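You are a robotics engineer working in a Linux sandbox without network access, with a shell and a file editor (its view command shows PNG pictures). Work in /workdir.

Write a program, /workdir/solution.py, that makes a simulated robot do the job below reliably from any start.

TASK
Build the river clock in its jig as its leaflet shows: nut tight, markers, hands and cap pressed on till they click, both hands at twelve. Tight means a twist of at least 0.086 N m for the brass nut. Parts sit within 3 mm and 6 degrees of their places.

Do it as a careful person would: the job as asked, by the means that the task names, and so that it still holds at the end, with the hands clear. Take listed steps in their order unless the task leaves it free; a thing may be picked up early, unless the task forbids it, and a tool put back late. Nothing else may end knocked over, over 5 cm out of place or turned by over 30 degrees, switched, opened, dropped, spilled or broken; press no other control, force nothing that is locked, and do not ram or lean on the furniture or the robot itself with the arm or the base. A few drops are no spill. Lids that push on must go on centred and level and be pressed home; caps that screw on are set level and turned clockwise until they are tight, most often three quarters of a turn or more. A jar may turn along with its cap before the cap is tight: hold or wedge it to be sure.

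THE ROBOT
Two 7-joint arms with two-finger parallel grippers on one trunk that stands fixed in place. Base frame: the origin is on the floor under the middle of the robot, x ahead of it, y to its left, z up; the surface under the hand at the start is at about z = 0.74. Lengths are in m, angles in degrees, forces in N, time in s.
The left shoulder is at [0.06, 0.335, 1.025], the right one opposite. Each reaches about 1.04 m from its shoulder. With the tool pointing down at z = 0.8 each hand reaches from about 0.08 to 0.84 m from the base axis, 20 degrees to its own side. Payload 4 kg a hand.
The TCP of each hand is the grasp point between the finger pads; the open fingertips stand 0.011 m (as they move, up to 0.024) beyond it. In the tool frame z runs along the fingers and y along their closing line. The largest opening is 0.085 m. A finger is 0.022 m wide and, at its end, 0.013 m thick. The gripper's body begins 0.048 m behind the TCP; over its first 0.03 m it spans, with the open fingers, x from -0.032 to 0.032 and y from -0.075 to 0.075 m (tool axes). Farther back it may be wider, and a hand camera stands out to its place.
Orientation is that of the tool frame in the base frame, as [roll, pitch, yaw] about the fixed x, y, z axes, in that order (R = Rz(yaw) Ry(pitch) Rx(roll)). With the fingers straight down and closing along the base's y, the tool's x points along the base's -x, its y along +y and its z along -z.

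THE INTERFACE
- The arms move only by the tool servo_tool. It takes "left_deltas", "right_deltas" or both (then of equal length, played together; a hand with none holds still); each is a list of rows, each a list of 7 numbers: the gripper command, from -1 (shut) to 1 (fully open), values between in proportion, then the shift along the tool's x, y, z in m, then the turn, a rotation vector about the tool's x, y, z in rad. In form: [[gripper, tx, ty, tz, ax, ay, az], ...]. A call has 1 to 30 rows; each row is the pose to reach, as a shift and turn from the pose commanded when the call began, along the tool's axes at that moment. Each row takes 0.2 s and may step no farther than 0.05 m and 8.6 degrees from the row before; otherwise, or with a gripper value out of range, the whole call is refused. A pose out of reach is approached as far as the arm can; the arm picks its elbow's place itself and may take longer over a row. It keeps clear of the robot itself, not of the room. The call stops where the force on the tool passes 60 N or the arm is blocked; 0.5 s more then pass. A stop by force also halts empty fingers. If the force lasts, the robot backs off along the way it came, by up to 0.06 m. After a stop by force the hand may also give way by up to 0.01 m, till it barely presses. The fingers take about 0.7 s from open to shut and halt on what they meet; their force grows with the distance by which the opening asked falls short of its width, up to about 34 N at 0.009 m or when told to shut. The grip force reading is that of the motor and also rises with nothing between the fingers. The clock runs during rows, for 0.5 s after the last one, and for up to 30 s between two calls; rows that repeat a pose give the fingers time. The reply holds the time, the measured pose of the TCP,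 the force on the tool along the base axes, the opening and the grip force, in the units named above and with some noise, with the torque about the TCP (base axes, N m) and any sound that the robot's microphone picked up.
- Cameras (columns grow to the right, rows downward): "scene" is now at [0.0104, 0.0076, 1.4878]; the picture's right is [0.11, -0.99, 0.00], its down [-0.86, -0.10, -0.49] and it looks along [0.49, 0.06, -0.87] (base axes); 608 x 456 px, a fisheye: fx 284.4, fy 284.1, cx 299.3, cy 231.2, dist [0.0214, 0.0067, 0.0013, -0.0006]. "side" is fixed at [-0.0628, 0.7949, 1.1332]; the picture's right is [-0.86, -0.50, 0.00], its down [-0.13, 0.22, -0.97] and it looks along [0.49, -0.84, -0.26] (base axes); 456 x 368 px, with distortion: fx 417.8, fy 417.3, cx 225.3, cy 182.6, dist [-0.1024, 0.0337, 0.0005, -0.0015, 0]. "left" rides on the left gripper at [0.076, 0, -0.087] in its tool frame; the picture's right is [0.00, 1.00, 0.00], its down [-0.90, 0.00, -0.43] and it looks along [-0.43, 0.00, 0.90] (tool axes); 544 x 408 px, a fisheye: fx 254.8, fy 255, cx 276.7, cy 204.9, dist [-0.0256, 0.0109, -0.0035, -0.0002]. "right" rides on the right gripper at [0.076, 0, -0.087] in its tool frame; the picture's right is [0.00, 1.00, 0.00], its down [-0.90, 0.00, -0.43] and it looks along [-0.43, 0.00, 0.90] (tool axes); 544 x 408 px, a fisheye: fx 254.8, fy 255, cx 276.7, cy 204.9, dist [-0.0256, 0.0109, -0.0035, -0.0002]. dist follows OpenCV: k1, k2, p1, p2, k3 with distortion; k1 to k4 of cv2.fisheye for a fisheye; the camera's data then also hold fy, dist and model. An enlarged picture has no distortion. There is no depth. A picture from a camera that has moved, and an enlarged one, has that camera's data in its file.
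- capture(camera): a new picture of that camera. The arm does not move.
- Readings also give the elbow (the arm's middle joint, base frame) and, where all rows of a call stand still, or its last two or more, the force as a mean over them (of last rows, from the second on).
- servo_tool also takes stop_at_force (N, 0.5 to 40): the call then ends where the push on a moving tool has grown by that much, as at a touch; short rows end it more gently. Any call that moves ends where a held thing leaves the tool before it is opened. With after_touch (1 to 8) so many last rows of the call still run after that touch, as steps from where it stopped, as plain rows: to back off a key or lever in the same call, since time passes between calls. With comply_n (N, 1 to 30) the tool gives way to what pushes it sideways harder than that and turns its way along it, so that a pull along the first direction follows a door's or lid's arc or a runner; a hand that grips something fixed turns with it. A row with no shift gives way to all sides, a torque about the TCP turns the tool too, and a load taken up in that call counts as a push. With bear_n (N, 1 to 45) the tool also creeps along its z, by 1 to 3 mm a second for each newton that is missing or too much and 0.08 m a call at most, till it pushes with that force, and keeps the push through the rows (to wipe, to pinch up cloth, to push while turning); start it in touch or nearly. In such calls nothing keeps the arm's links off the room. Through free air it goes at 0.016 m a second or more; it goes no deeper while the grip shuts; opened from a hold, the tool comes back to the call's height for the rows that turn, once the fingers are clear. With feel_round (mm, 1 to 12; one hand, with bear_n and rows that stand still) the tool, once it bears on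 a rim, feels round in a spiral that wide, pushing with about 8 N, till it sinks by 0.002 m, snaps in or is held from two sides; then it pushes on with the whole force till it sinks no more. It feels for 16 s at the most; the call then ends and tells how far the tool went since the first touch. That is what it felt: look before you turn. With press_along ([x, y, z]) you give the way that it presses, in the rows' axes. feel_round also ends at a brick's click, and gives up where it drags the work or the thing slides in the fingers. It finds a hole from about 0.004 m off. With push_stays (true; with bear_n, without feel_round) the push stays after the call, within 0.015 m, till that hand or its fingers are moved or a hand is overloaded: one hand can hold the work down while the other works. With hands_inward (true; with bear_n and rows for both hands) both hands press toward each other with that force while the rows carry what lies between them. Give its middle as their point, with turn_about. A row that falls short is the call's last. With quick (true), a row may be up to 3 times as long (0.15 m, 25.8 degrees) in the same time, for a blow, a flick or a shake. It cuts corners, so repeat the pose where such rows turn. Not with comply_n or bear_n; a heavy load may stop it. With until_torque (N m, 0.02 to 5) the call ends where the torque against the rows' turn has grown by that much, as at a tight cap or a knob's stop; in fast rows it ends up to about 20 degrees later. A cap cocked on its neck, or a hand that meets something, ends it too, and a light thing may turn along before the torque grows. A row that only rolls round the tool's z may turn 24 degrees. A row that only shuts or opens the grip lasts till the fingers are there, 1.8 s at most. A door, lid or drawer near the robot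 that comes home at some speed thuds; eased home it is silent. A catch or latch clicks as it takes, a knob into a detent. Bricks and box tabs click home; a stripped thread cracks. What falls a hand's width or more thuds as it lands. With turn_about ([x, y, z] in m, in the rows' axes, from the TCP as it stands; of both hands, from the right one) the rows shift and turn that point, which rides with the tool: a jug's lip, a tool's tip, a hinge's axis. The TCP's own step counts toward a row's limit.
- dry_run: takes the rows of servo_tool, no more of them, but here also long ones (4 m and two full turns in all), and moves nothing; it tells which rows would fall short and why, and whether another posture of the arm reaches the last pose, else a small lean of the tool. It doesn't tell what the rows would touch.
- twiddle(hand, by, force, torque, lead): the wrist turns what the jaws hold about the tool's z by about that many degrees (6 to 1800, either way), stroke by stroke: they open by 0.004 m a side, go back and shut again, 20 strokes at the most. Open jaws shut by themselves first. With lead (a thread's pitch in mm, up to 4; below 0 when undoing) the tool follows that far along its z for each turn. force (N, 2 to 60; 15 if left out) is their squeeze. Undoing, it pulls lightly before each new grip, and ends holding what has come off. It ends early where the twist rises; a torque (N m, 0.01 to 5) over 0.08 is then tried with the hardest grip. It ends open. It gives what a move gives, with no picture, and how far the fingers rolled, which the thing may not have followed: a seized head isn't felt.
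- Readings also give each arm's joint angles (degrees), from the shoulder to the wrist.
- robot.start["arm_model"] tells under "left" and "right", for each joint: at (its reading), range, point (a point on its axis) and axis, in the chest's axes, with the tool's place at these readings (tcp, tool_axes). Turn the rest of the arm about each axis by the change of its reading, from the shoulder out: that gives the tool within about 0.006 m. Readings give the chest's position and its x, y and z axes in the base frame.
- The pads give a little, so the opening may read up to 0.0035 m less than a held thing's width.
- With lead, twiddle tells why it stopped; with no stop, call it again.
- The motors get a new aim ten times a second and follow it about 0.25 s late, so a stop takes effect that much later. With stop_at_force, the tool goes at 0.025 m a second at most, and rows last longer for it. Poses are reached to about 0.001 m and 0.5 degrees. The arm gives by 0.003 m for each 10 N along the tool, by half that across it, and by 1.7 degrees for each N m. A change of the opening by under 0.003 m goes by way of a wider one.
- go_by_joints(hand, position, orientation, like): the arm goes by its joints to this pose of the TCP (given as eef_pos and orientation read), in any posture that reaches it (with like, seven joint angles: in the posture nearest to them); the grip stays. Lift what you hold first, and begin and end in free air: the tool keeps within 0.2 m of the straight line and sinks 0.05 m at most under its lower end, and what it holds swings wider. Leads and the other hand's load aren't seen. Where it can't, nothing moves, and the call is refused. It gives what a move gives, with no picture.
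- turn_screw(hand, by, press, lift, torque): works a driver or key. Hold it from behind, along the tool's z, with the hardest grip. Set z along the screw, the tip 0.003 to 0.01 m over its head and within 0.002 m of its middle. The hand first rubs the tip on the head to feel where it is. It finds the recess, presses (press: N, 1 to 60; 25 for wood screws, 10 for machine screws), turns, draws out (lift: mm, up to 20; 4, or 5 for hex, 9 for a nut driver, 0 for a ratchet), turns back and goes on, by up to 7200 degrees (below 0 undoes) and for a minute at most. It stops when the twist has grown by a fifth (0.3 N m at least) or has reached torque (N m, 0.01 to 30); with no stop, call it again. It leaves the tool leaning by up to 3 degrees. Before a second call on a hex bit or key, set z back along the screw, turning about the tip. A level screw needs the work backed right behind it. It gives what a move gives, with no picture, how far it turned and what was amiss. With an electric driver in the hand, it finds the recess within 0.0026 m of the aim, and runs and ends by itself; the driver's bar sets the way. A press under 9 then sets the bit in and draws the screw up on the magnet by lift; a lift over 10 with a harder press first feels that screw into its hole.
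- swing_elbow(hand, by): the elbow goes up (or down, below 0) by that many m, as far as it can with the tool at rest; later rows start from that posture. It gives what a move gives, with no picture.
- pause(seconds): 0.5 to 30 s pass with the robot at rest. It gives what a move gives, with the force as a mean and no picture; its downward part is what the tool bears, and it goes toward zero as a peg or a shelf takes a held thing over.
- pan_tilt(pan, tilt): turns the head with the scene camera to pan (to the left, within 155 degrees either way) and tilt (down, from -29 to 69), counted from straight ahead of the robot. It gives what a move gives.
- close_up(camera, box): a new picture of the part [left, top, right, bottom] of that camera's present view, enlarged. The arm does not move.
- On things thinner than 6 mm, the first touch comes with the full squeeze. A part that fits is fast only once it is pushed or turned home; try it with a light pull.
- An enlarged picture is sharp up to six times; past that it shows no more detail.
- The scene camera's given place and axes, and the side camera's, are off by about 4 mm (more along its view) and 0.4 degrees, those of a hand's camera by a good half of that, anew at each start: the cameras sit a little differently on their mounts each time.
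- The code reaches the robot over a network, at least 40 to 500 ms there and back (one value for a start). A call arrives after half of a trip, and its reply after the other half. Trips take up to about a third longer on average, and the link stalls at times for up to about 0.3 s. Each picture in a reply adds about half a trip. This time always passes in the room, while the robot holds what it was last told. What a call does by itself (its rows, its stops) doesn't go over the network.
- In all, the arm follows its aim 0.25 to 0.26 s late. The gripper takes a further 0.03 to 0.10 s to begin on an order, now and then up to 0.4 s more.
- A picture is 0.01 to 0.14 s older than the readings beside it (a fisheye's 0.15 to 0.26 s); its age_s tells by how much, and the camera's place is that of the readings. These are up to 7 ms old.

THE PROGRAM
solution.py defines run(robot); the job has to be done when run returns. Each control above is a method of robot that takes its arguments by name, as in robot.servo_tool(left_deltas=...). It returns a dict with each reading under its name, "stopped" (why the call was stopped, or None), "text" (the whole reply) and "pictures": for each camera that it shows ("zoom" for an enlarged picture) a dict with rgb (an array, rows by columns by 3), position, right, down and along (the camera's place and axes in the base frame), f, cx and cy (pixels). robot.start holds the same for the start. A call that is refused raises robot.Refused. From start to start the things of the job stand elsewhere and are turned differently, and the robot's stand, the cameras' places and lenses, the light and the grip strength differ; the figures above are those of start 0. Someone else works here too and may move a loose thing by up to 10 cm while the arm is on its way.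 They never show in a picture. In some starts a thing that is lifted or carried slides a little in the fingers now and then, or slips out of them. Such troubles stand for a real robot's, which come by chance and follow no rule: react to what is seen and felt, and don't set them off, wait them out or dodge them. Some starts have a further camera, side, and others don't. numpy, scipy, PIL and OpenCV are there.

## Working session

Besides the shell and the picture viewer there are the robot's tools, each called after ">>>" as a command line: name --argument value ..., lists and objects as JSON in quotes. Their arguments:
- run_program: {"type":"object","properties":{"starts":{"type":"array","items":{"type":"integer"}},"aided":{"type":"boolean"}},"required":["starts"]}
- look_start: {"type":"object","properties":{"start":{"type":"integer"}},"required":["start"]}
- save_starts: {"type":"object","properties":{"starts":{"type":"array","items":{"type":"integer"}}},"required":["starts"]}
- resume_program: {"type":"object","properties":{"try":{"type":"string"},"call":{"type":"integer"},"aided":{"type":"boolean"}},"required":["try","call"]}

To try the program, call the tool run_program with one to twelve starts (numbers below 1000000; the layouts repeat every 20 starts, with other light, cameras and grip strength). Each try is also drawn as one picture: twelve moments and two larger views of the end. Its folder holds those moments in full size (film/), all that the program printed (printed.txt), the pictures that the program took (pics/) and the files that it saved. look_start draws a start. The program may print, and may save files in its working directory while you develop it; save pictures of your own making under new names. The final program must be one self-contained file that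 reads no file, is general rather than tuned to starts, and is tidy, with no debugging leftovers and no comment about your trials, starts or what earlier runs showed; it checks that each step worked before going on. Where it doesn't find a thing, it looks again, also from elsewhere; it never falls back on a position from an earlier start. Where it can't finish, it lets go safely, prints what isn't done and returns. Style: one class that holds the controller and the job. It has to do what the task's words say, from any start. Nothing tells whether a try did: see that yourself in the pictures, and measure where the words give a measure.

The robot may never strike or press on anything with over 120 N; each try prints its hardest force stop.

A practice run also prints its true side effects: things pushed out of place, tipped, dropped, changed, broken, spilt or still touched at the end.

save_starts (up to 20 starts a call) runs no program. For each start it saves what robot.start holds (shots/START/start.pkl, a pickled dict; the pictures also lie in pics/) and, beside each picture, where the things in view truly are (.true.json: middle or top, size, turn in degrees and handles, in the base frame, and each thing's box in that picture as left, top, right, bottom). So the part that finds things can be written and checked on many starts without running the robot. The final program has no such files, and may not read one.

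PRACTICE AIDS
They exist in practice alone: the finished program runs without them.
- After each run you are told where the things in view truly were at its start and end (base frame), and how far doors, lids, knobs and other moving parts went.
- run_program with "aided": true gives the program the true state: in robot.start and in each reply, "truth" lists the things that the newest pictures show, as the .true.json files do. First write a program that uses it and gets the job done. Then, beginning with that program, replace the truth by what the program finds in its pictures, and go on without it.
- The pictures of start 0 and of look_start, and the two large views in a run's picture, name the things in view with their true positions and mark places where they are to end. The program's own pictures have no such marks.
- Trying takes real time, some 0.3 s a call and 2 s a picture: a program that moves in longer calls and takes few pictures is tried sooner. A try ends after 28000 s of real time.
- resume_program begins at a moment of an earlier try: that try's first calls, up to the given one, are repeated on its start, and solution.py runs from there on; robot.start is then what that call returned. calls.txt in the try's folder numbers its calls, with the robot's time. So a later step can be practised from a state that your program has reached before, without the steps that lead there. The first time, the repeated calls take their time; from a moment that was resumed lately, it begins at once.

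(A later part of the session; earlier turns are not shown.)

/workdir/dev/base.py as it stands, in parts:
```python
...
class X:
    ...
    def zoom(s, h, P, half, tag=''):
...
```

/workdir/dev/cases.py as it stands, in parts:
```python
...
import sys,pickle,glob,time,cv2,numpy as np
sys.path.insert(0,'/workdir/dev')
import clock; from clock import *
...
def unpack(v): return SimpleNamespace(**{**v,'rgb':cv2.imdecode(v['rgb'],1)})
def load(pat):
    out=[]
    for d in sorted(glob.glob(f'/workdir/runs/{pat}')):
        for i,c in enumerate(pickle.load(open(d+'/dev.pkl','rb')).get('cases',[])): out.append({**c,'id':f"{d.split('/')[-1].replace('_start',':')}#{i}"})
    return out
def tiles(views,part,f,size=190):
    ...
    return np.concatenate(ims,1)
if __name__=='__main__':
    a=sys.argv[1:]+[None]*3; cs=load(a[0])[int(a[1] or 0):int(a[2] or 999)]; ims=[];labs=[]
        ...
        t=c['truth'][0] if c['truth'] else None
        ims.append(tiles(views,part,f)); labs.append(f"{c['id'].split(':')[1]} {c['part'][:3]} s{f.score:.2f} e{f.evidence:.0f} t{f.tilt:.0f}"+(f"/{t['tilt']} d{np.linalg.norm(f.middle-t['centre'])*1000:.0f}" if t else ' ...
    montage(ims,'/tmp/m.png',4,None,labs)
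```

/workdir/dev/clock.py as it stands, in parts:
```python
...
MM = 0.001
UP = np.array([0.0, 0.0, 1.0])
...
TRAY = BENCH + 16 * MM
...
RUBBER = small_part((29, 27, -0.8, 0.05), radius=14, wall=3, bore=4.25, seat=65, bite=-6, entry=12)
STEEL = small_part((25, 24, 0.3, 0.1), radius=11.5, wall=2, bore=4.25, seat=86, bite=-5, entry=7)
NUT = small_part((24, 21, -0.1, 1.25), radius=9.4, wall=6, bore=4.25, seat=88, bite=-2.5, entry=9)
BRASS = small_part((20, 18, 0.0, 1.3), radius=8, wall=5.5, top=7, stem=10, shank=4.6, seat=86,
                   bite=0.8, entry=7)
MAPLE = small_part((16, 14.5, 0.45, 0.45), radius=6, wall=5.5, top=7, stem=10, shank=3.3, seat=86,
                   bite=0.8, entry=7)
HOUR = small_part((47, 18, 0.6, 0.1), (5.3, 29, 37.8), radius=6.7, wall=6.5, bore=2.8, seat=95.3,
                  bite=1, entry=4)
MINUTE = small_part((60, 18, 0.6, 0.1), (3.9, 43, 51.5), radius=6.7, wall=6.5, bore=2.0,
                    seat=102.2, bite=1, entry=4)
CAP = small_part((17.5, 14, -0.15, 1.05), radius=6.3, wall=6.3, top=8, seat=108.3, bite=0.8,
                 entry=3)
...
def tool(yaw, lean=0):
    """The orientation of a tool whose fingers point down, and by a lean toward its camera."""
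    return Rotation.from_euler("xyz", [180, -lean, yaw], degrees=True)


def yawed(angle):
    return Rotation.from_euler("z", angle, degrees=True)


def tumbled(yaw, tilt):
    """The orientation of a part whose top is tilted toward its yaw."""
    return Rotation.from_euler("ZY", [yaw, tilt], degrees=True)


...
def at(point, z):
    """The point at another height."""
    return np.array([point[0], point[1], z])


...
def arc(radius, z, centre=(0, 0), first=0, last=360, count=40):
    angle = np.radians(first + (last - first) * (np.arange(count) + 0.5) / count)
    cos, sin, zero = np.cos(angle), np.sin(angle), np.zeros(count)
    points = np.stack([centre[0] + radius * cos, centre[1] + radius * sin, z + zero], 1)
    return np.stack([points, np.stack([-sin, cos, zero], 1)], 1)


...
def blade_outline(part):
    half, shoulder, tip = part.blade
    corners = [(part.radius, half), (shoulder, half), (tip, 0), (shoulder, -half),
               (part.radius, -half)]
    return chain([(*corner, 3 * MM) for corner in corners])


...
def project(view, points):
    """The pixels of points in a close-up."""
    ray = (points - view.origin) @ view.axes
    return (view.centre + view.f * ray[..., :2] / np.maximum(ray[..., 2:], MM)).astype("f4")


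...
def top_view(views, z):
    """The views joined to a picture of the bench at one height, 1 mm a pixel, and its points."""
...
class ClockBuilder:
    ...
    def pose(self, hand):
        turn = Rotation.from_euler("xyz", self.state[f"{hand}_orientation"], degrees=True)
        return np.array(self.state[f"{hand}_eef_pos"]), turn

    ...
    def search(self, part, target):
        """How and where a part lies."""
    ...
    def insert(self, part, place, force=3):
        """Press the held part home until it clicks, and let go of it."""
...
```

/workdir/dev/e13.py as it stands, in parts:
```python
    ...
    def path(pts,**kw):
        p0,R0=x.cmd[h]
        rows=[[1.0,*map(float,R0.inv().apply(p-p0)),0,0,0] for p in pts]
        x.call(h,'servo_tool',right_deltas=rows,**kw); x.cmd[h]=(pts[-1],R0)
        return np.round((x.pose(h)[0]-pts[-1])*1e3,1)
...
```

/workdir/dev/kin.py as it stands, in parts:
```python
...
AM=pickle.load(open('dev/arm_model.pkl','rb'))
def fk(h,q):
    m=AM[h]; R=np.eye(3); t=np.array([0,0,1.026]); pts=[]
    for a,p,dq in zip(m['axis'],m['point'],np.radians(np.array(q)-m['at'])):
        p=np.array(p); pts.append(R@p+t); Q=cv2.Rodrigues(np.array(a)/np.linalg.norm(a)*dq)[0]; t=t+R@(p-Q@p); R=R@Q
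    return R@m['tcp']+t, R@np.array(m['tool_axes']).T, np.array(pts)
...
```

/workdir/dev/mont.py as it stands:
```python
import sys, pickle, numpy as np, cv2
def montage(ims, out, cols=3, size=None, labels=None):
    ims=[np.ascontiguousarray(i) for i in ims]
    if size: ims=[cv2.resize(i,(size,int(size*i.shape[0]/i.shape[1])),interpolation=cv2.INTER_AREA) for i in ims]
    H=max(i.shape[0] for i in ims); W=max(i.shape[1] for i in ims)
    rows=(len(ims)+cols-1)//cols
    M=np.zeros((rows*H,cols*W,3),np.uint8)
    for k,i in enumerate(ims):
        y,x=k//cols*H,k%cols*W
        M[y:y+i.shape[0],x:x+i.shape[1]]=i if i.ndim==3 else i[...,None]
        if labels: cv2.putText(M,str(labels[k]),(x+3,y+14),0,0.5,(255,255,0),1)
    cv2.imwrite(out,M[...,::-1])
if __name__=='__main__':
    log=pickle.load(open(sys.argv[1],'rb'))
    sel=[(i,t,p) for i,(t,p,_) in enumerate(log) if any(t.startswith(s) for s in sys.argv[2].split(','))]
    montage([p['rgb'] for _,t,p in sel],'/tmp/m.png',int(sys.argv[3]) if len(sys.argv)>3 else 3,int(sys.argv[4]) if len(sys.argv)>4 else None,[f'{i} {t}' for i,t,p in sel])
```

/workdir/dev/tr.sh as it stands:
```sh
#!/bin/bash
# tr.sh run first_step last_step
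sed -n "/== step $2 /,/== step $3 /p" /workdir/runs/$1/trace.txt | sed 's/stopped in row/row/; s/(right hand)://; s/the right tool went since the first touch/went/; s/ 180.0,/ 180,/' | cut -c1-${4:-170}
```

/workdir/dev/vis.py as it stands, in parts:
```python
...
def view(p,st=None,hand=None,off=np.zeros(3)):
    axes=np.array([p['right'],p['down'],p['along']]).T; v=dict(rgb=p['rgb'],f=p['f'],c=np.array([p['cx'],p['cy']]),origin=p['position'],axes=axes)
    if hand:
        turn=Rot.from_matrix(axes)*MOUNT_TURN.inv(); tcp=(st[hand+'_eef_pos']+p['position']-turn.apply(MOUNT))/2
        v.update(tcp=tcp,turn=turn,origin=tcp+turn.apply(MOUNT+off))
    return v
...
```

```bash
cd /workdir; cat > /tmp/nf.py <<'E'
import sys,re,time; sys.path.insert(0,'/workdir/dev')
from cases import *
def solids(part):
    ch=part.top-part.wall
    def rings(*prof): return np.concatenate([arc(r,z,count=24)[:,0] for r,z in prof])
    out=[rings((part.radius,0),(part.radius,part.wall),(part.radius-ch,part.top))]
    if part.stem: out.append(rings((part.shank,0),(part.shank,MM-part.stem),(part.shank-MM,-part.stem)))
    if part.blade.size: out.append(blade_outline(part)[:,0])
    return out
def colour_bins(rgb):
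    red, green, blue = np.moveaxis(np.log(rgb + 12.0), -1, 0)
    bins = [(green - 2.4) * 8, (red - green + 1) * 24, (blue - green + 2.4) * 14]
    return tuple(one.astype(int).clip(0, 47) for one in bins)
def palette(rgb):
    counts = np.zeros((48, 48, 48)); np.add.at(counts, colour_bins(rgb), 1)
    return ndimage.gaussian_filter(counts / counts.sum(), (2,0.8,1))
def facing(view, point, down, half, step):
    sight = (point - view.origin) / np.linalg.norm(point - view.origin)
    axes = np.array([np.cross(down, sight), down, sight]).T
    count=int(half/step)
    v,u = np.mgrid[-count:count+1,-count:count+1]*step
    pix=view.f*step/np.linalg.norm(point-view.origin)
    soft=cv2.GaussianBlur(view.rgb,(0,0),max(0.3,0.4*pix))
    return cv2.remap(soft, project(view, point + u[...,None]*axes[:,0]+v[...,None]*axes[:,1]), None, cv2.INTER_LINEAR, borderMode=cv2.BORDER_REPLICATE), axes
def silhouette(part, turn, axes, step, half):
    count=int(half/step)
    mask=np.zeros((2*count+1,)*2,'u1'); seen=turn.as_matrix().T@axes
    def fill(points,value):
        cv2.fillConvexPoly(mask, cv2.convexHull((16*(count+(points-part.middle)@seen[:,:2]/step)).astype('i4')), value, cv2.LINE_AA, 4)
    for s in part.solids: fill(s,255)
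    if part.bore and abs(seen[2,2])>0.3: fill(arc(part.bore,part.wall*(seen[2,2]<0))[:,0],0)
    return mask.astype('f4')/255
def grad2(im):
    soft=cv2.GaussianBlur(im,(0,0),1)
    du,dv=(np.atleast_3d(cv2.Sobel(soft,-1,*o,scale=1/8)) for o in ((1,0),(0,1)))
    return np.dstack([(du*du-dv*dv).mean(2),(2*du*dv).mean(2)])
LAM=0.2; BASE=0.15; K=0.03
def fit2(views, part, guess, colours, dbg=None):
    def match(yaw,tilt):
        turn=tumbled(yaw,tilt); maps=[]; total=0
        for feat,axes in patches:
            m=silhouette(part,turn,axes,step,size); g=grad2(m); n=np.linalg.norm(g,axis=2,keepdims=True)**.5
            T=np.dstack([g/(n+1e-6)*step/MM, m*LAM*(step/MM)**2]).astype('f4')
            L=n.sum()*step/MM; total+=L+T[...,2].sum()
            maps.append(cv2.matchTemplate(feat,T,cv2.TM_CCORR)-BASE*L)
        slack=np.ones((2*int(1.0*MM/step)+1,1),'u1')
        rows=[cv2.dilate(m.max(1)[:,None],slack)[:,0] for m in maps]
        row=np.argmax(rows[0]+rows[1]); pts=[]
        for m,(feat,axes) in zip(maps,patches):
            lo=max(0,row-len(slack)//2); band=m[lo:row+len(slack)//2+1]
            v,u=np.unravel_index(band.argmax(),band.shape)
            pts.append(guess+axes[:,:2]@(np.array([u,v+lo])-len(m)//2)*step)
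        slopes=[(v.origin-p)/(v.origin-p)[2] for v,p in zip(views,pts)]
        pts=[p+(guess[2]-p[2])*s for p,s in zip(pts,slopes)]
        gap,closing=pts[0]-pts[1],slopes[0]-slopes[1]
        rise=-(gap@closing)/(closing@closing)
        middle=np.mean(pts,0)+rise*np.mean(slopes,0); ev=rows[0][row]+rows[1][row]
        return SimpleNamespace(evidence=ev,score=ev/total,middle=middle,yaw=yaw,tilt=tilt,up=turn.apply(UP),origin=middle-turn.apply(part.middle))
    size=max(np.linalg.norm(s-part.middle,axis=1).max() for s in part.solids)+3*MM
    tilts = range(0, 91 if part.bore else 181, 18)
    every=[(yaw,tilt) for tilt in tilts for yaw in (range(0,360,15) if tilt%180 else [0])]
    for step,span in ((0.8*MM,0.022),(0.5*MM,0.004),(0.3*MM,0.003)):
        down=np.cross(*(guess-v.origin for v in views)); down/=np.linalg.norm(down); patches=[]
        for v in views:
            rgb,axes=facing(v,guess,down,size+span,step); b=colour_bins(rgb)
            like=colours[b]+0.1/48**3; like=(like-palette(v.rgb[::3,::3])[b]); like=like/(2*(colours[b]+0.1/48**3)-like)
            g=grad2(np.log(rgb.astype('f4')+12)); n=np.linalg.norm(g,axis=2,keepdims=True)**.5
            patches.append((np.dstack([g/(n*(n+K)+1e-9),like]).astype('f4'),axes))
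            if dbg is not None and step>0.7*MM: dbg.append(cv2.resize((like*127+128).astype('u1'),(190,190))[...,None].repeat(3,2))
        if step>0.4*MM: found=max((match(*o) for o in every),key=lambda f:f.evidence)
        else: found=max((match(found.yaw+a,found.tilt+b) for a in (-10,-5,0,5,10) for b in (-12,-6,0,6,12)),key=lambda f:f.evidence)
        guess=found.middle
    return found
for p in (RUBBER,STEEL,NUT,BRASS,MAPLE,HOUR,MINUTE,CAP): p.solids=solids(p)
def learned(run):
    d=pickle.load(open(f'/workdir/runs/{run}/dev.pkl','rb')); seen={n:v for n,s,v in d['seen']}; out={}; last=0
    for l in open(f'/workdir/runs/{run}/trace.txt'):
        if m:=re.match(r'== step \d+ (.*) after',l): step=m[1]
        if m:=re.match(r'(\d+) t',l): last=int(m[1])
        if (m:=re.search(r'see<grasp score (\S+) at \[(.*?)\] yaw (\S+)',l)) and step not in out:
            n=min(k for k in seen if k>last); v=SimpleNamespace(**seen[n],rgb=cv2.imread(f'/workdir/runs/{run}/pics/{n:03d}_zoom.png')[...,::-1].copy())
            out[step]=(v,np.array(m[2].split(),float)*MM,float(m[3]))
    return out
def learn(view,part,pose):
    turn=yawed(pose[3]); mid=pose[:3]+turn.apply(part.middle); down=np.cross(mid-view.origin,[1,0,0]); down/=np.linalg.norm(down)
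    rgb,axes=facing(view,mid,down,0.04,0.3*MM)
    head=SimpleNamespace(**{**vars(part),'solids':part.solids[:1]})
    m=cv2.erode(silhouette(head,turn,axes,0.3*MM,0.04),np.ones((5,5)))>0.9
    return palette(rgb[m])
if __name__=='__main__':
    L=learned('039_start4'); ims=[];labs=[]
    for c in load('039_start4'):
        part=getattr(clock,c['part']); views=[unpack(v) for v in c['views']]
        v,p,y=L.get(c['step'],L['marker 4']); dbg=[]; t0=time.time()
        f=fit2(views,part,c['guess'],learn(v,part,np.r_[p,y]),dbg); t=c['truth'][0] if c['truth'] else None
        ims.append(np.concatenate([tiles(views,part,f)]+dbg[1:],1)); labs.append(f"{c['id'].split(':')[1]} {c['part'][:3]} s{f.score:.2f} e{f.evidence:.0f} t{f.tilt:.0f}"+(f"/{t['tilt']} d{np.round((f.middle-t['centre'])*1000)}" if t else ''))
    print(time.time()-t0)
    montage(ims,'/tmp/m.png',3,None,labs)
E
python3 /tmp/nf.py
```

```text
[ WARN:0@0.680] global loadsave.cpp:275 findDecoder imread_('/workdir/runs/039_start4/pics/043_zoom.png'): can't open/read file: check file path/integrity
Traceback (most recent call last):
  File "/tmp/nf.py", line 91, in <module>
    L=learned('039_start4'); ims=[];labs=[]
  File "/tmp/nf.py", line 81, in learned
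    n=min(k for k in seen if k>last); v=SimpleNamespace(**seen[n],rgb=cv2.imread(f'/workdir/runs/{run}/pics/{n:03d}_zoom.png')[...,::-1].copy())
                                                                      ~~~~~~~~~~~~~~~~~~~~~~~~~~~~~~~~~~~~~~~~~~~~~~~~~~~~~~~~^^^^^^^^^^
TypeError: 'NoneType' object is not subscriptable
```

View /tmp/m.png

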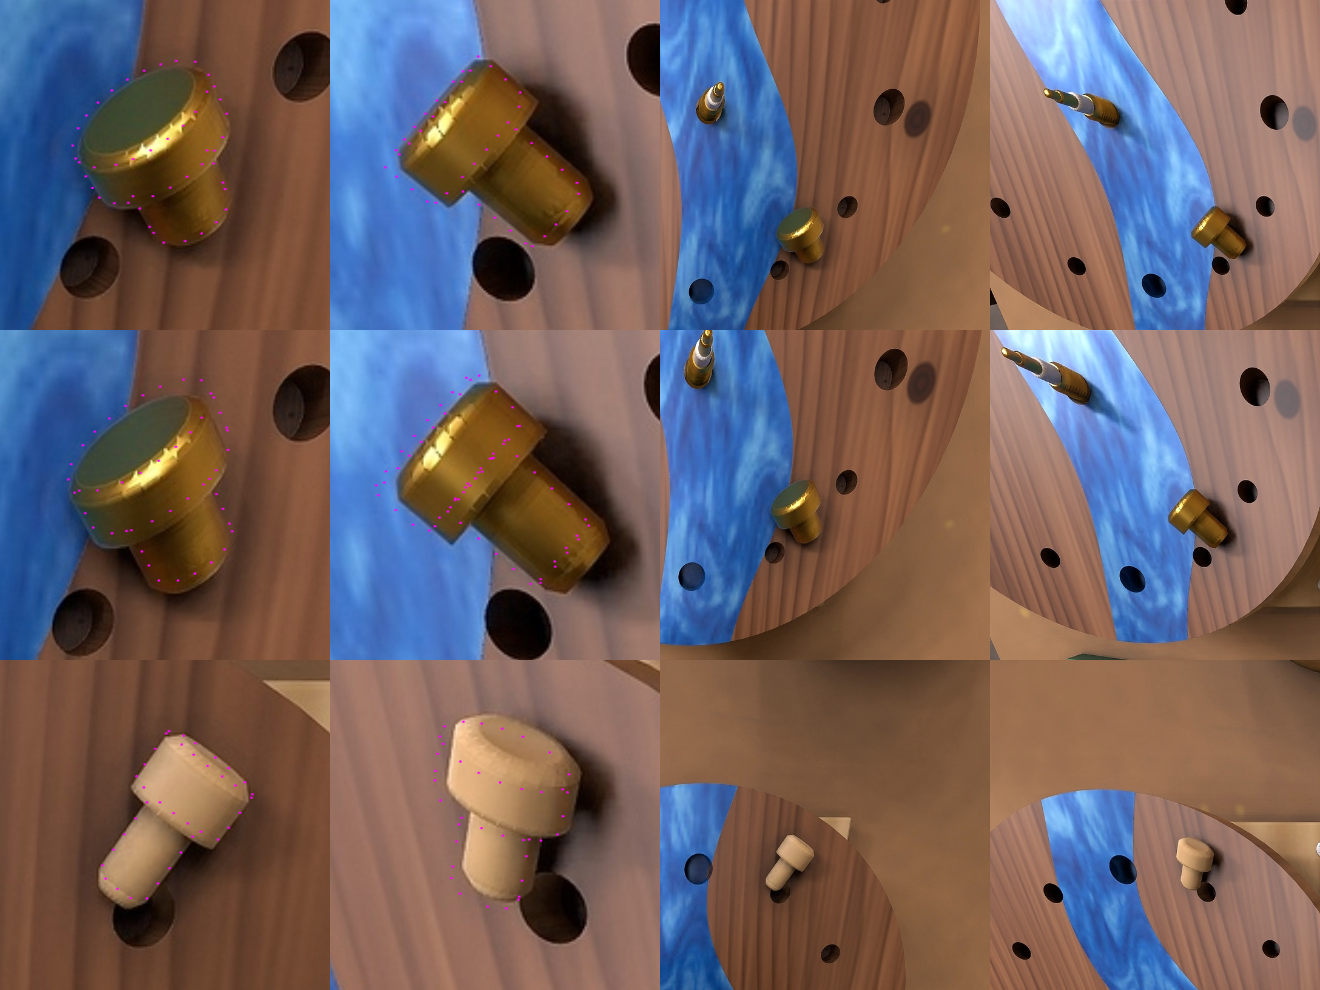

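```bash
cd /workdir; ls runs/039_start4/pics | grep png | sed 's/_zoom.png//' | tr '\n' ' ' | cut -c1-500; python3 -c "
import pickle
d=pickle.load(open('runs/039_start4/dev.pkl','rb')); print([n for n,s,v in d['seen']][:60], len(d['seen']))"; ls runs/039_start4/pics | grep -c zoom.png; du -sh runs; df -h /workdir | tail -1
```

```text
000_left.png 000_right.png 000_scene.png 000_side.png 005_scene.png 006 007 008 011 013 015 016 019 039 041 044 045 047 048 049 052 069 070 071 074 076 079 090 102 108 122 124 127 129 131 135 137 140 146 148 149 150 152 155 158 171 172 173 176 178 188 201 202 203 206 208 218 220 232 233 234 237 239 257 259 261 262 263 265 267 270 272 274 276 295 297 306 313 322 323 324 327 329 349 357 366 367 368 370 372 379 391 392 393 395 397 420 430 431 432 434 436 443 456 457 458 460 462 471 478 479 480 482 
[5, 6, 7, 9, 11, 13, 14, 16, 32, 34, 36, 37, 39, 40, 41, 43, 57, 58, 59, 61, 63, 65, 74, 84, 89, 100, 102, 104, 106, 108, 111, 113, 115, 120, 122, 123, 124, 126, 128, 131, 143, 144, 145, 147, 149, 158, 170, 171, 172, 174, 176, 185, 187, 198, 199, 200, 202, 204, 220, 222] 164
164
1.2G	runs
/dev/vda        252G  2.7G   79G   4% /
```

```bash
cd /workdir; python3 - <<'E'
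s=open('/tmp/nf.py').read()
s=s.replace("out={}; last=0","out={}; last=0; files=dict(zip(sorted(seen),sorted(glob.glob(f'/workdir/runs/{run}/pics/*zoom.png'),key=lambda f:int(f.split('/')[-1].split('_')[0]))))")
s=s.replace("cv2.imread(f'/workdir/runs/{run}/pics/{n:03d}_zoom.png')","cv2.imread(files[n])")
open('/tmp/nf.py','w').write(s)
E
python3 /tmp/nf.py
```

```text
10.27622389793396
```

View /tmp/m.png

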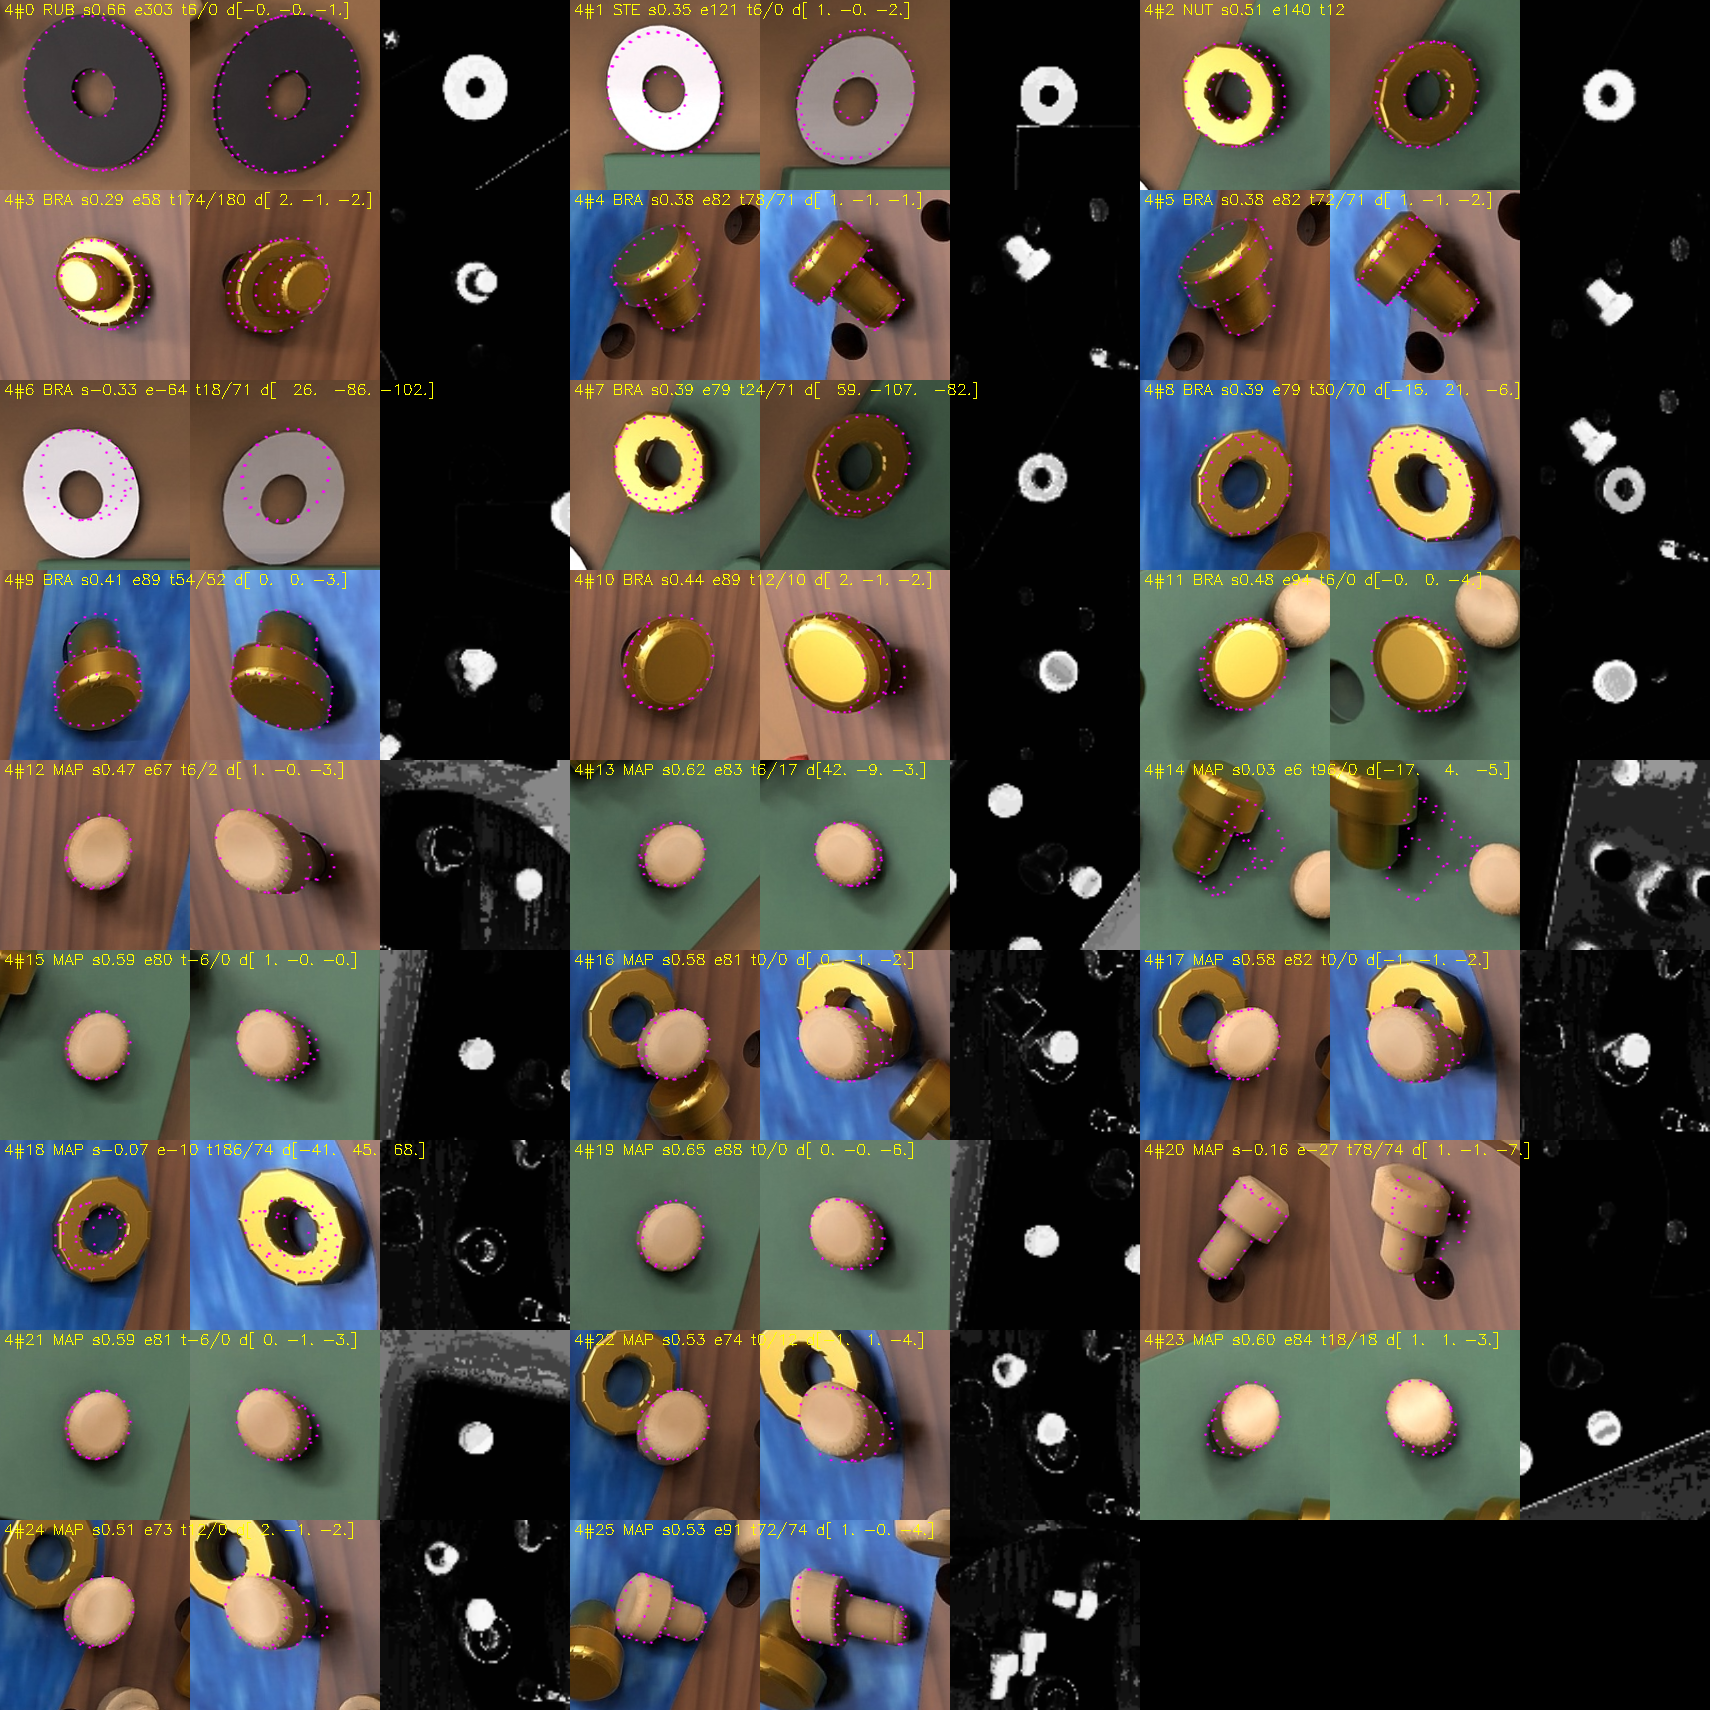

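```bash
cd /workdir; cat > /tmp/a.py <<'E'
import sys; sys.path.insert(0,'/workdir/dev')
from cases import *
d=pickle.load(open('runs/039_start4/dev.pkl','rb')); ims=[]
ch=[c for i,c in enumerate(d['changes']) if i%3==2]
print([c['step'] for c in ch])
sel=[c for c in ch if c['step'] in('marker 9','marker 4','marker 5','marker 2')]
for v in [sel[0]['earlier']]+[c['view'] for c in sel]:
    p,_=top_view([unpack(v)],TRAY); ims.append(p[:400,130:560].astype('u1')[::-1,::-1])
cv2.imwrite('/tmp/m.png',np.concatenate(ims[:4],1)[...,::-1])
E
python3 /tmp/a.py; dev/tr.sh 039_start4 13 15 150 | grep -v CHANGES | cut -c1-130 | sed 's/hardest.*//' | tail -42 | head -26
```

```text
['rubber washer', 'steel washer', 'nut', 'marker 12', 'marker 12', 'marker 3', 'marker 6', 'marker 9', 'marker 4', 'marker 5', 'marker 7', 'marker 8', 'marker 8', 'marker 10', 'marker 11', 'marker 1', 'marker 2']
372 t790.8 settle<travel r [394.4 -230.4 812.7] 180.1,-0.1,90.1 F[0.2 -0.5 -0.2] op23.7 
    FIT#48 see<grasp score 0.50 at [394.7 -227.4 756.0] yaw 90.0 d [0.2 4.1 0.0] 0.0
374 t793.5 settle<grasp r [394.3 -228.6 781.6] 180.1,-0.1,90.1 F[0.6 -0.8 -0.4] op23.7 
375 t794.5 grip<take r [394.2 -228.5 781.7] 180.1,-0.1,90.1 F[0.0 0.3 -0.2] op12.1 
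376 t796.0 rise<bring r [393.5 -226.9 806.0] 180.1,-0.1,90.1 F[-1.0 -0.7 1.0] op12.1 
    DROP at [432.7 13.9 900.7]
378 t802.5 settle<bring r [433.6 14.6 901.9] 180.1,-0.1,90.1 F[0.6 -0.1 0.2] op19.9 
379 t803.9 rise<settle r [432.8 15.4 919.7] 180.1,-0.1,90.1 F[0.3 -0.6 -0.5] op19.9 
381 t805.8 grip<settle r [432.8 14.3 919.7] 180.1,-0.1,90.1 F[-0.4 -0.3 0.0] op0.0 
!!  marker 4 RuntimeError('forced drop')
382 t808.1 park<head_views r [449.1 -271.6 1040.0] 180,-0.3,90.0 F[0.6 0.5 0.4] op30.1 
386 t813.9 settle<travel r [402.6 -74.4 914.4] 180.1,0.1,89.9 F[0.5 0.9 0.2] op30.1 
388 t816.7 settle<travel r [533.2 -72.9 913.8] 180.1,0.0,89.9 F[-0.3 -0.2 0.5] op30.1 
    TUMBLED#12 MAPLE ev 35 score 0.41 guess [453.2 2.5 830.0] at [434.7 13.3 830.0] yaw 176 tilt 5 TRUE [434.0 14.0 833.0] -100.0 
    PLAN cost 3 yaw 176 lean -0 later 5 tips [434.3 13.4 829.7] plain True ground 0.826
390 t828.2 settle<travel r [431.0 14.4 871.6] 180.1,0.1,89.9 F[-0.2 0.1 0.9] op0.2 
391 t831.9 shift<probe r [432.5 14.0 856.4] 179.9,-0.2,90.2 F[-1.8 -1.6 12.0] op0.2 heard: snap 
== step 14 marker 5 after call 391
392 t833.9 rise<travel r [431.4 13.4 915.8] 180.1,0.0,89.9 F[0.0 -0.4 -0.2] op0.2 
394 t838.4 settle<travel r [354.1 -225.4 810.9] 180.1,0.1,89.9 F[-0.2 0.1 -0.1] op22.6 
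    FIT#49 see<grasp score 0.49 at [354.3 -221.0 756.0] yaw 90.0 d [1.8 4.5 0.0] 0.0
396 t841.1 settle<grasp r [354.0 -220.4 781.4] 180.1,0.1,89.9 F[0.3 0.9 0.6] op22.6 
397 t842.2 grip<take r [354.1 -220.3 781.6] 180.1,0.0,89.9 F[-0.5 0.1 -0.7] op12.1 
398 t843.7 rise<bring r [353.9 -218.7 807.5] 180.1,0.0,89.9 F[-0.2 0.9 1.1] op12.1 
400 t850.0 settle<bring r [408.4 36.4 899.6] 180.1,0.0,89.9 F[-0.8 0.0 1.2] op12.1 
    DROP at [409.8 37.2 882.4]
```

View /tmp/m.png

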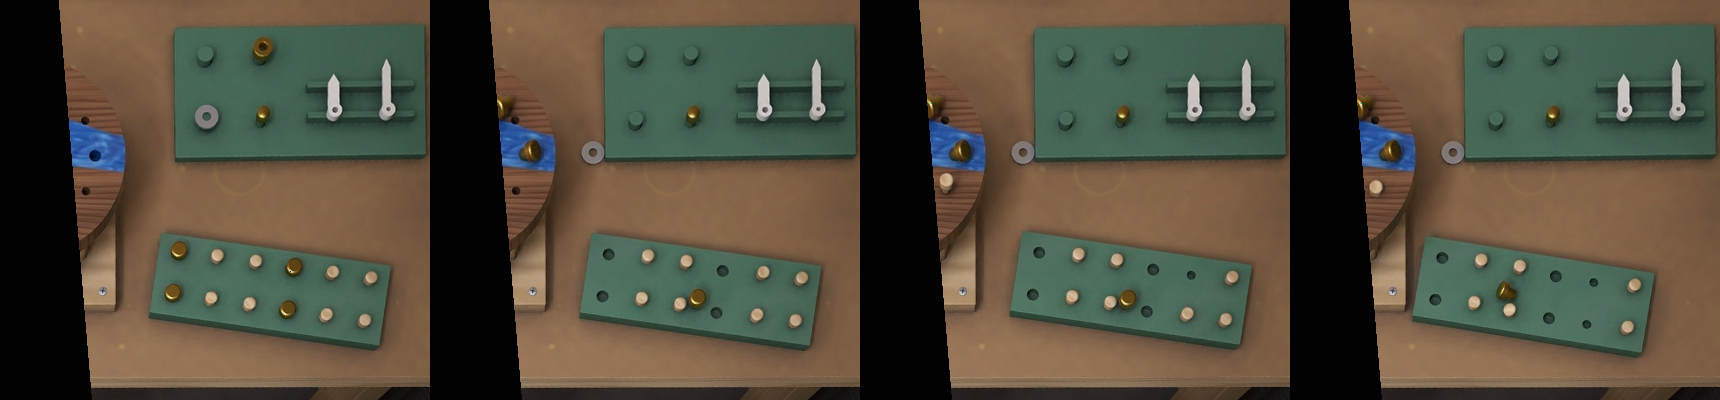

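```bash
cd /workdir; dev/tr.sh 039_start4 14 17 400 | grep -v CHANGES | sed 's/hardest press of base, trunk or arm so far: 46 N//' | cut -c1-150 | sed -n '7,62p'; grep -n "^4[5-6][0-9]\b" runs/039_start4/calls.txt | head -3
```

```text
398 t843.7 rise<bring r [353.9 -218.7 807.5] 180.1,0.0,89.9 F[-0.2 0.9 1.1] op12.1 
400 t850.0 settle<bring r [408.4 36.4 899.6] 180.1,0.0,89.9 F[-0.8 0.0 1.2] op12.1 
    DROP at [409.8 37.2 882.4]
401 t851.9 settle<offer r [410.0 36.6 874.1] 180.2,0.1,89.9 F[0.3 0.2 0.6] op19.8 
402 t853.4 rise<settle r [407.9 36.7 894.0] 180.2,0.1,90.0 F[-0.3 -0.6 0.1] op19.8 
404 t855.7 grip<settle r [410.2 36.9 893.5] 180.2,0.1,89.9 F[0.7 -0.4 0.0] op0.0 
!!  marker 5 RuntimeError('forced drop')
405 t857.2 rise<park r [409.3 37.2 914.2] 180.1,0.1,89.9 F[-0.1 -0.2 -0.7] op29.7 
407 t860.7 park<head_views r [449.2 -271.1 1036.7] 180.1,0.0,89.9 F[0.4 -0.1 0.1] op29.7 
411 t866.4 settle<travel r [372.4 -207.9 915.3] 180.2,-0.2,120.0 F[-0.4 -1.1 0.4] op29.7 
413 t869.2 settle<travel r [485.6 -142.5 915.0] 180.2,0.0,119.9 F[-0.6 0.0 0.0] op29.7 
    TUMBLED#13 MAPLE ev 35 score 0.39 guess [378.0 -116.6 758.0] at [359.5 -118.3 752.5] yaw 122 tilt 23 TRUE [359.0 -118.0 755.0] -50.0 17
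    PLAN cost 5 yaw 122 lean -12 later 11 tips [358.9 -117.2 755.9] plain False ground 0.754
415 t879.2 settle<travel r [350.0 -99.6 848.9] 180,12.6,121.8 F[0.3 0.9 -0.3] op22.8 
416 t882.6 pick_up<retrieve r [354.0 -110.8 792.8] 180,12.6,121.8 F[0.7 0.2 1.0] op22.8  row 12  touch
417 t883.7 grip<take r [354.0 -110.9 792.7] 180,12.6,121.8 F[0.0 0.4 -0.3] op0.2 
418 t884.7 grip<take r [354.0 -110.8 792.7] 180,12.6,121.8 F[0.0 0.6 -0.2] op22.8 
!!  marker 5 RuntimeError('the fingers missed it')
== step 15 marker 7 after call 418
419 t887.1 rise<travel r [354.9 -108.9 915.5] 179.9,12.5,121.8 F[0.3 0.2 0.7] op22.8 
421 t891.2 settle<travel r [405.0 -155.8 810.3] 180,0.2,90.0 F[-0.1 -0.2 -0.1] op22.8 
    FIT#50 see<grasp score 0.30 at [395.2 -157.5 756.0] yaw 90.0 d [-10.3 -2.0 0.0] 0.0
423 t894.0 settle<grasp r [395.9 -157.6 781.9] 180,0.2,90.0 F[0.1 0.3 0.4] op22.8 
424 t895.3 grip<take r [395.9 -157.6 782.1] 180,0.2,90.0 F[0.4 0.0 0.6] op0.0 
425 t896.4 grip<take r [395.9 -157.6 782.1] 180,0.2,90.0 F[-0.3 0.8 0.1] op22.6 
!!  marker 7 RuntimeError('the fingers missed it')
426 t898.6 rise<park r [395.0 -156.2 915.7] 179.9,0.1,90.0 F[-0.4 -0.5 -0.1] op30.1 
428 t901.4 park<head_views r [448.2 -269.6 1040.5] 180,0.1,90.0 F[0.2 -0.3 0.6] op30.1 
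432 t906.8 settle<travel r [351.1 -207.1 914.5] 180,0.2,90.0 F[0.2 0.0 0.7] op30.1 
434 t909.8 settle<travel r [481.4 -205.2 914.0] 180,0.2,90.0 F[0.4 0.1 -0.3] op30.1 
    TUMBLED#14 MAPLE ev 41 score 0.45 guess [401.4 -130.1 758.0] at [402.4 -126.4 751.6] yaw 5 tilt -9 TRUE [401.0 -126.0 755.0] -99.0 0
    PLAN cost 14 yaw 35 lean -0 later -8 tips [401.6 -126.5 753.5] plain True ground 0.754
436 t921.2 settle<travel r [402.3 -126.2 848.3] 180.2,0.1,35.1 F[-0.1 -0.1 0.2] op22.8 
437 t924.6 pick_up<retrieve r [401.4 -127.0 792.9] 180.2,0.1,35.1 F[-0.6 0.3 0.0] op22.8  row 12  touch
438 t925.6 grip<take r [401.4 -126.9 792.9] 180.2,0.1,35.1 F[-0.8 0.2 -0.3] op0.0 
439 t926.7 grip<take r [401.5 -127.0 793.0] 180.2,0.1,35.1 F[0.4 0.1 0.7] op22.8 
!!  marker 7 RuntimeError('the fingers missed it')
== step 16 marker 8 after call 439
440 t929.1 rise<travel r [401.0 -126.9 913.9] 180.1,0.0,35.1 F[0.7 0.0 0.2] op22.8 
442 t933.8 settle<travel r [411.3 -116.8 811.0] 179.9,0.1,90.0 F[-0.3 0.8 0.2] op22.8 
    FIT#51 see<grasp score 0.40 at [399.8 -126.2 756.0] yaw 90.0 d [-11.2 -9.2 0.0] 0.0
444 t936.5 settle<grasp r [400.3 -125.6 793.2] 180,0.1,90.0 F[0.3 0.0 0.3] op22.8  row 4  touch
445 t940.1 bear<grasp r [400.4 -125.9 793.1] 180,0.1,89.9 F[-0.2 -0.5 3.0] op22.8 
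!!  marker 8 RuntimeError('the fingers met something on their way down')
447 t943.4 rise<park r [398.7 -126.8 914.6] 179.9,0.1,90.0 F[1.1 0.4 0.0] op30.1 
449 t946.1 park<head_views r [450.4 -271.9 1041.3] 180,0.1,89.9 F[0.0 0.0 -1.0] op30.1 
453 t951.7 settle<travel r [351.6 -205.0 915.2] 180,0.2,89.9 F[0.4 -0.5 -0.2] op30.1 
455 t954.5 settle<travel r [481.4 -203.2 915.2] 180,0.1,89.9 F[0.2 -0.4 -0.7] op30.1 
    TUMBLED#15 MAPLE ev 37 score 0.44 guess [401.4 -129.6 758.0] at [401.6 -126.6 755.2] yaw 150 tilt 5 TRUE [401.0 -126.0 755.0] -99.0 0
    PLAN cost 2 yaw 150 lean -0 later 5 tips [401.2 -126.4 754.9] plain True ground 0.754
457 t965.4 settle<travel r [401.4 -125.6 849.0] 180.2,0.1,149.8 F[-0.1 -0.2 -0.7] op22.8 
458 t968.5 pick_up<retrieve r [398.8 -126.3 791.2] 180.2,0.1,149.8 F[0.4 -0.4 0.7] op22.8 
459 t970.5 pick_up<retrieve r [401.0 -126.3 779.8] 180.2,0.1,149.8 F[0.5 -0.4 -0.2] op22.8 
460 t971.7 grip<take r [401.0 -126.1 779.8] 180.2,0.1,149.8 F[-0.5 -0.8 1.4] op12.0 
462 t974.5 shift<pick_up r [401.6 -125.2 787.1] 180.2,0.1,149.8 F[-0.3 -0.8 -0.1] op12.0 
463 t976.6 shift<pick_up r [401.3 -125.7 846.7] 180.1,0.2,149.8 F[0.7 -0.5 0.0] op12.0 
450:450 946.2 s close_up
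451:451 946.4 s close_up
452:452 946.7 s close_up
```

```bash
cd /workdir; python3 - <<'E'
import sys; sys.path.insert(0,'dev')
from kin import *
import clock
m=AM['right']; t,R,p=fk('right',m['at']); print(np.round(p,3),t,m['range']); print('upper',np.linalg.norm(p[3]-p[1]),'fore',np.linalg.norm(p[5]-p[3]),'hand',np.linalg.norm(t-p[5]), R.T@(t-p[5]))
for q4 in (0,5,10,20,30,40):
    q=np.array(m['at'],float); q[3]=q4; _,_,pp=fk('right',q); print(q4,np.linalg.norm(pp[5]-pp[1]))
L=np.linalg.norm(t-p[5])
for tcp,yaw,lean in (((.523,.132,.937),67,-9.6),((.576,.058,.915),90,0),((.465,.133,.9),90,0),((.528,.07,.9),130,0)):
    w=np.array(tcp)-clock.tool(yaw,lean).apply([0,0,L]); print(np.linalg.norm(w-p[1]))
E
grep -h "out of reach" runs/*/trace.txt | cut -c1-200 | head
```

```text
[[ 0.06  -0.33   0.898]
 [ 0.057 -0.334  1.026]
 [ 0.14  -0.411  1.203]
 [ 0.225 -0.479  1.384]
 [ 0.383 -0.346  1.357]
 [ 0.465 -0.281  1.341]
 [ 0.465 -0.281  1.174]] [ 0.4653 -0.2809  1.0318] [[-175.0, 175.0], [-126.0, 126.0], [-175.0, 175.0], [2.0, 145.0], [-175.0, 175.0], [-117.0, 117.0], [-175.0, 175.0]]
upper 0.42081927237235695 fore 0.31444109146229604 hand 0.30950006462034857 [1.8570000e-04 1.0715000e-04 3.0950006e-01]
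0 0.735232216696975
5 0.7343157341835691
10 0.7320312181907103
20 0.7233793704031356
30 0.7093469116711482
40 0.6900482283302405
0.7397788483162054
0.6803830139372107
0.6470280084476036
0.6474465566482474
55 t130.7 settle<fetch_dial l [438.6 331.4 920.8] 131.4,-0.1,57.3 F[-0.7 0.3 0.9] op32.0 left hand out of reach, approached as far as the arm can: row 5 (row 5: joint 4 at its end (1 is at the should
!!  dial RuntimeError('the left arm: out of reach')
60 t147.4 settle<fetch_dial l [438.6 331.1 922.1] 130.9,-0.3,57.3 F[0.4 0.5 -0.7] op32.0 left hand out of reach, approached as far as the arm can: row 5 (row 5: joint 4 at its end (1 is at the should
!!  dial RuntimeError('the left arm: out of reach')
51 t109.9 settle<fetch_dial r [561.7 44.8 996.2] 186.4,-11.0,147.4 F[0.2 0.2 0.5] op35.4 right hand out of reach, approached as far as the arm can: row 9 (row 9: joint 6 at its end (1 is at the shoul
!!  dial RuntimeError('the right arm: out of reach')
569 t1198.9 settle<travel r [523.3 131.7 936.7] 180.0,9.6,67.0 F[-0.5 0.5 -0.2] op23.1 right hand out of reach, approached as far as the arm can: row 4 (row 4: the arm is stretched; short by 0.003  ha
!!  marker 10 RuntimeError('the right arm: out of reach')
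```

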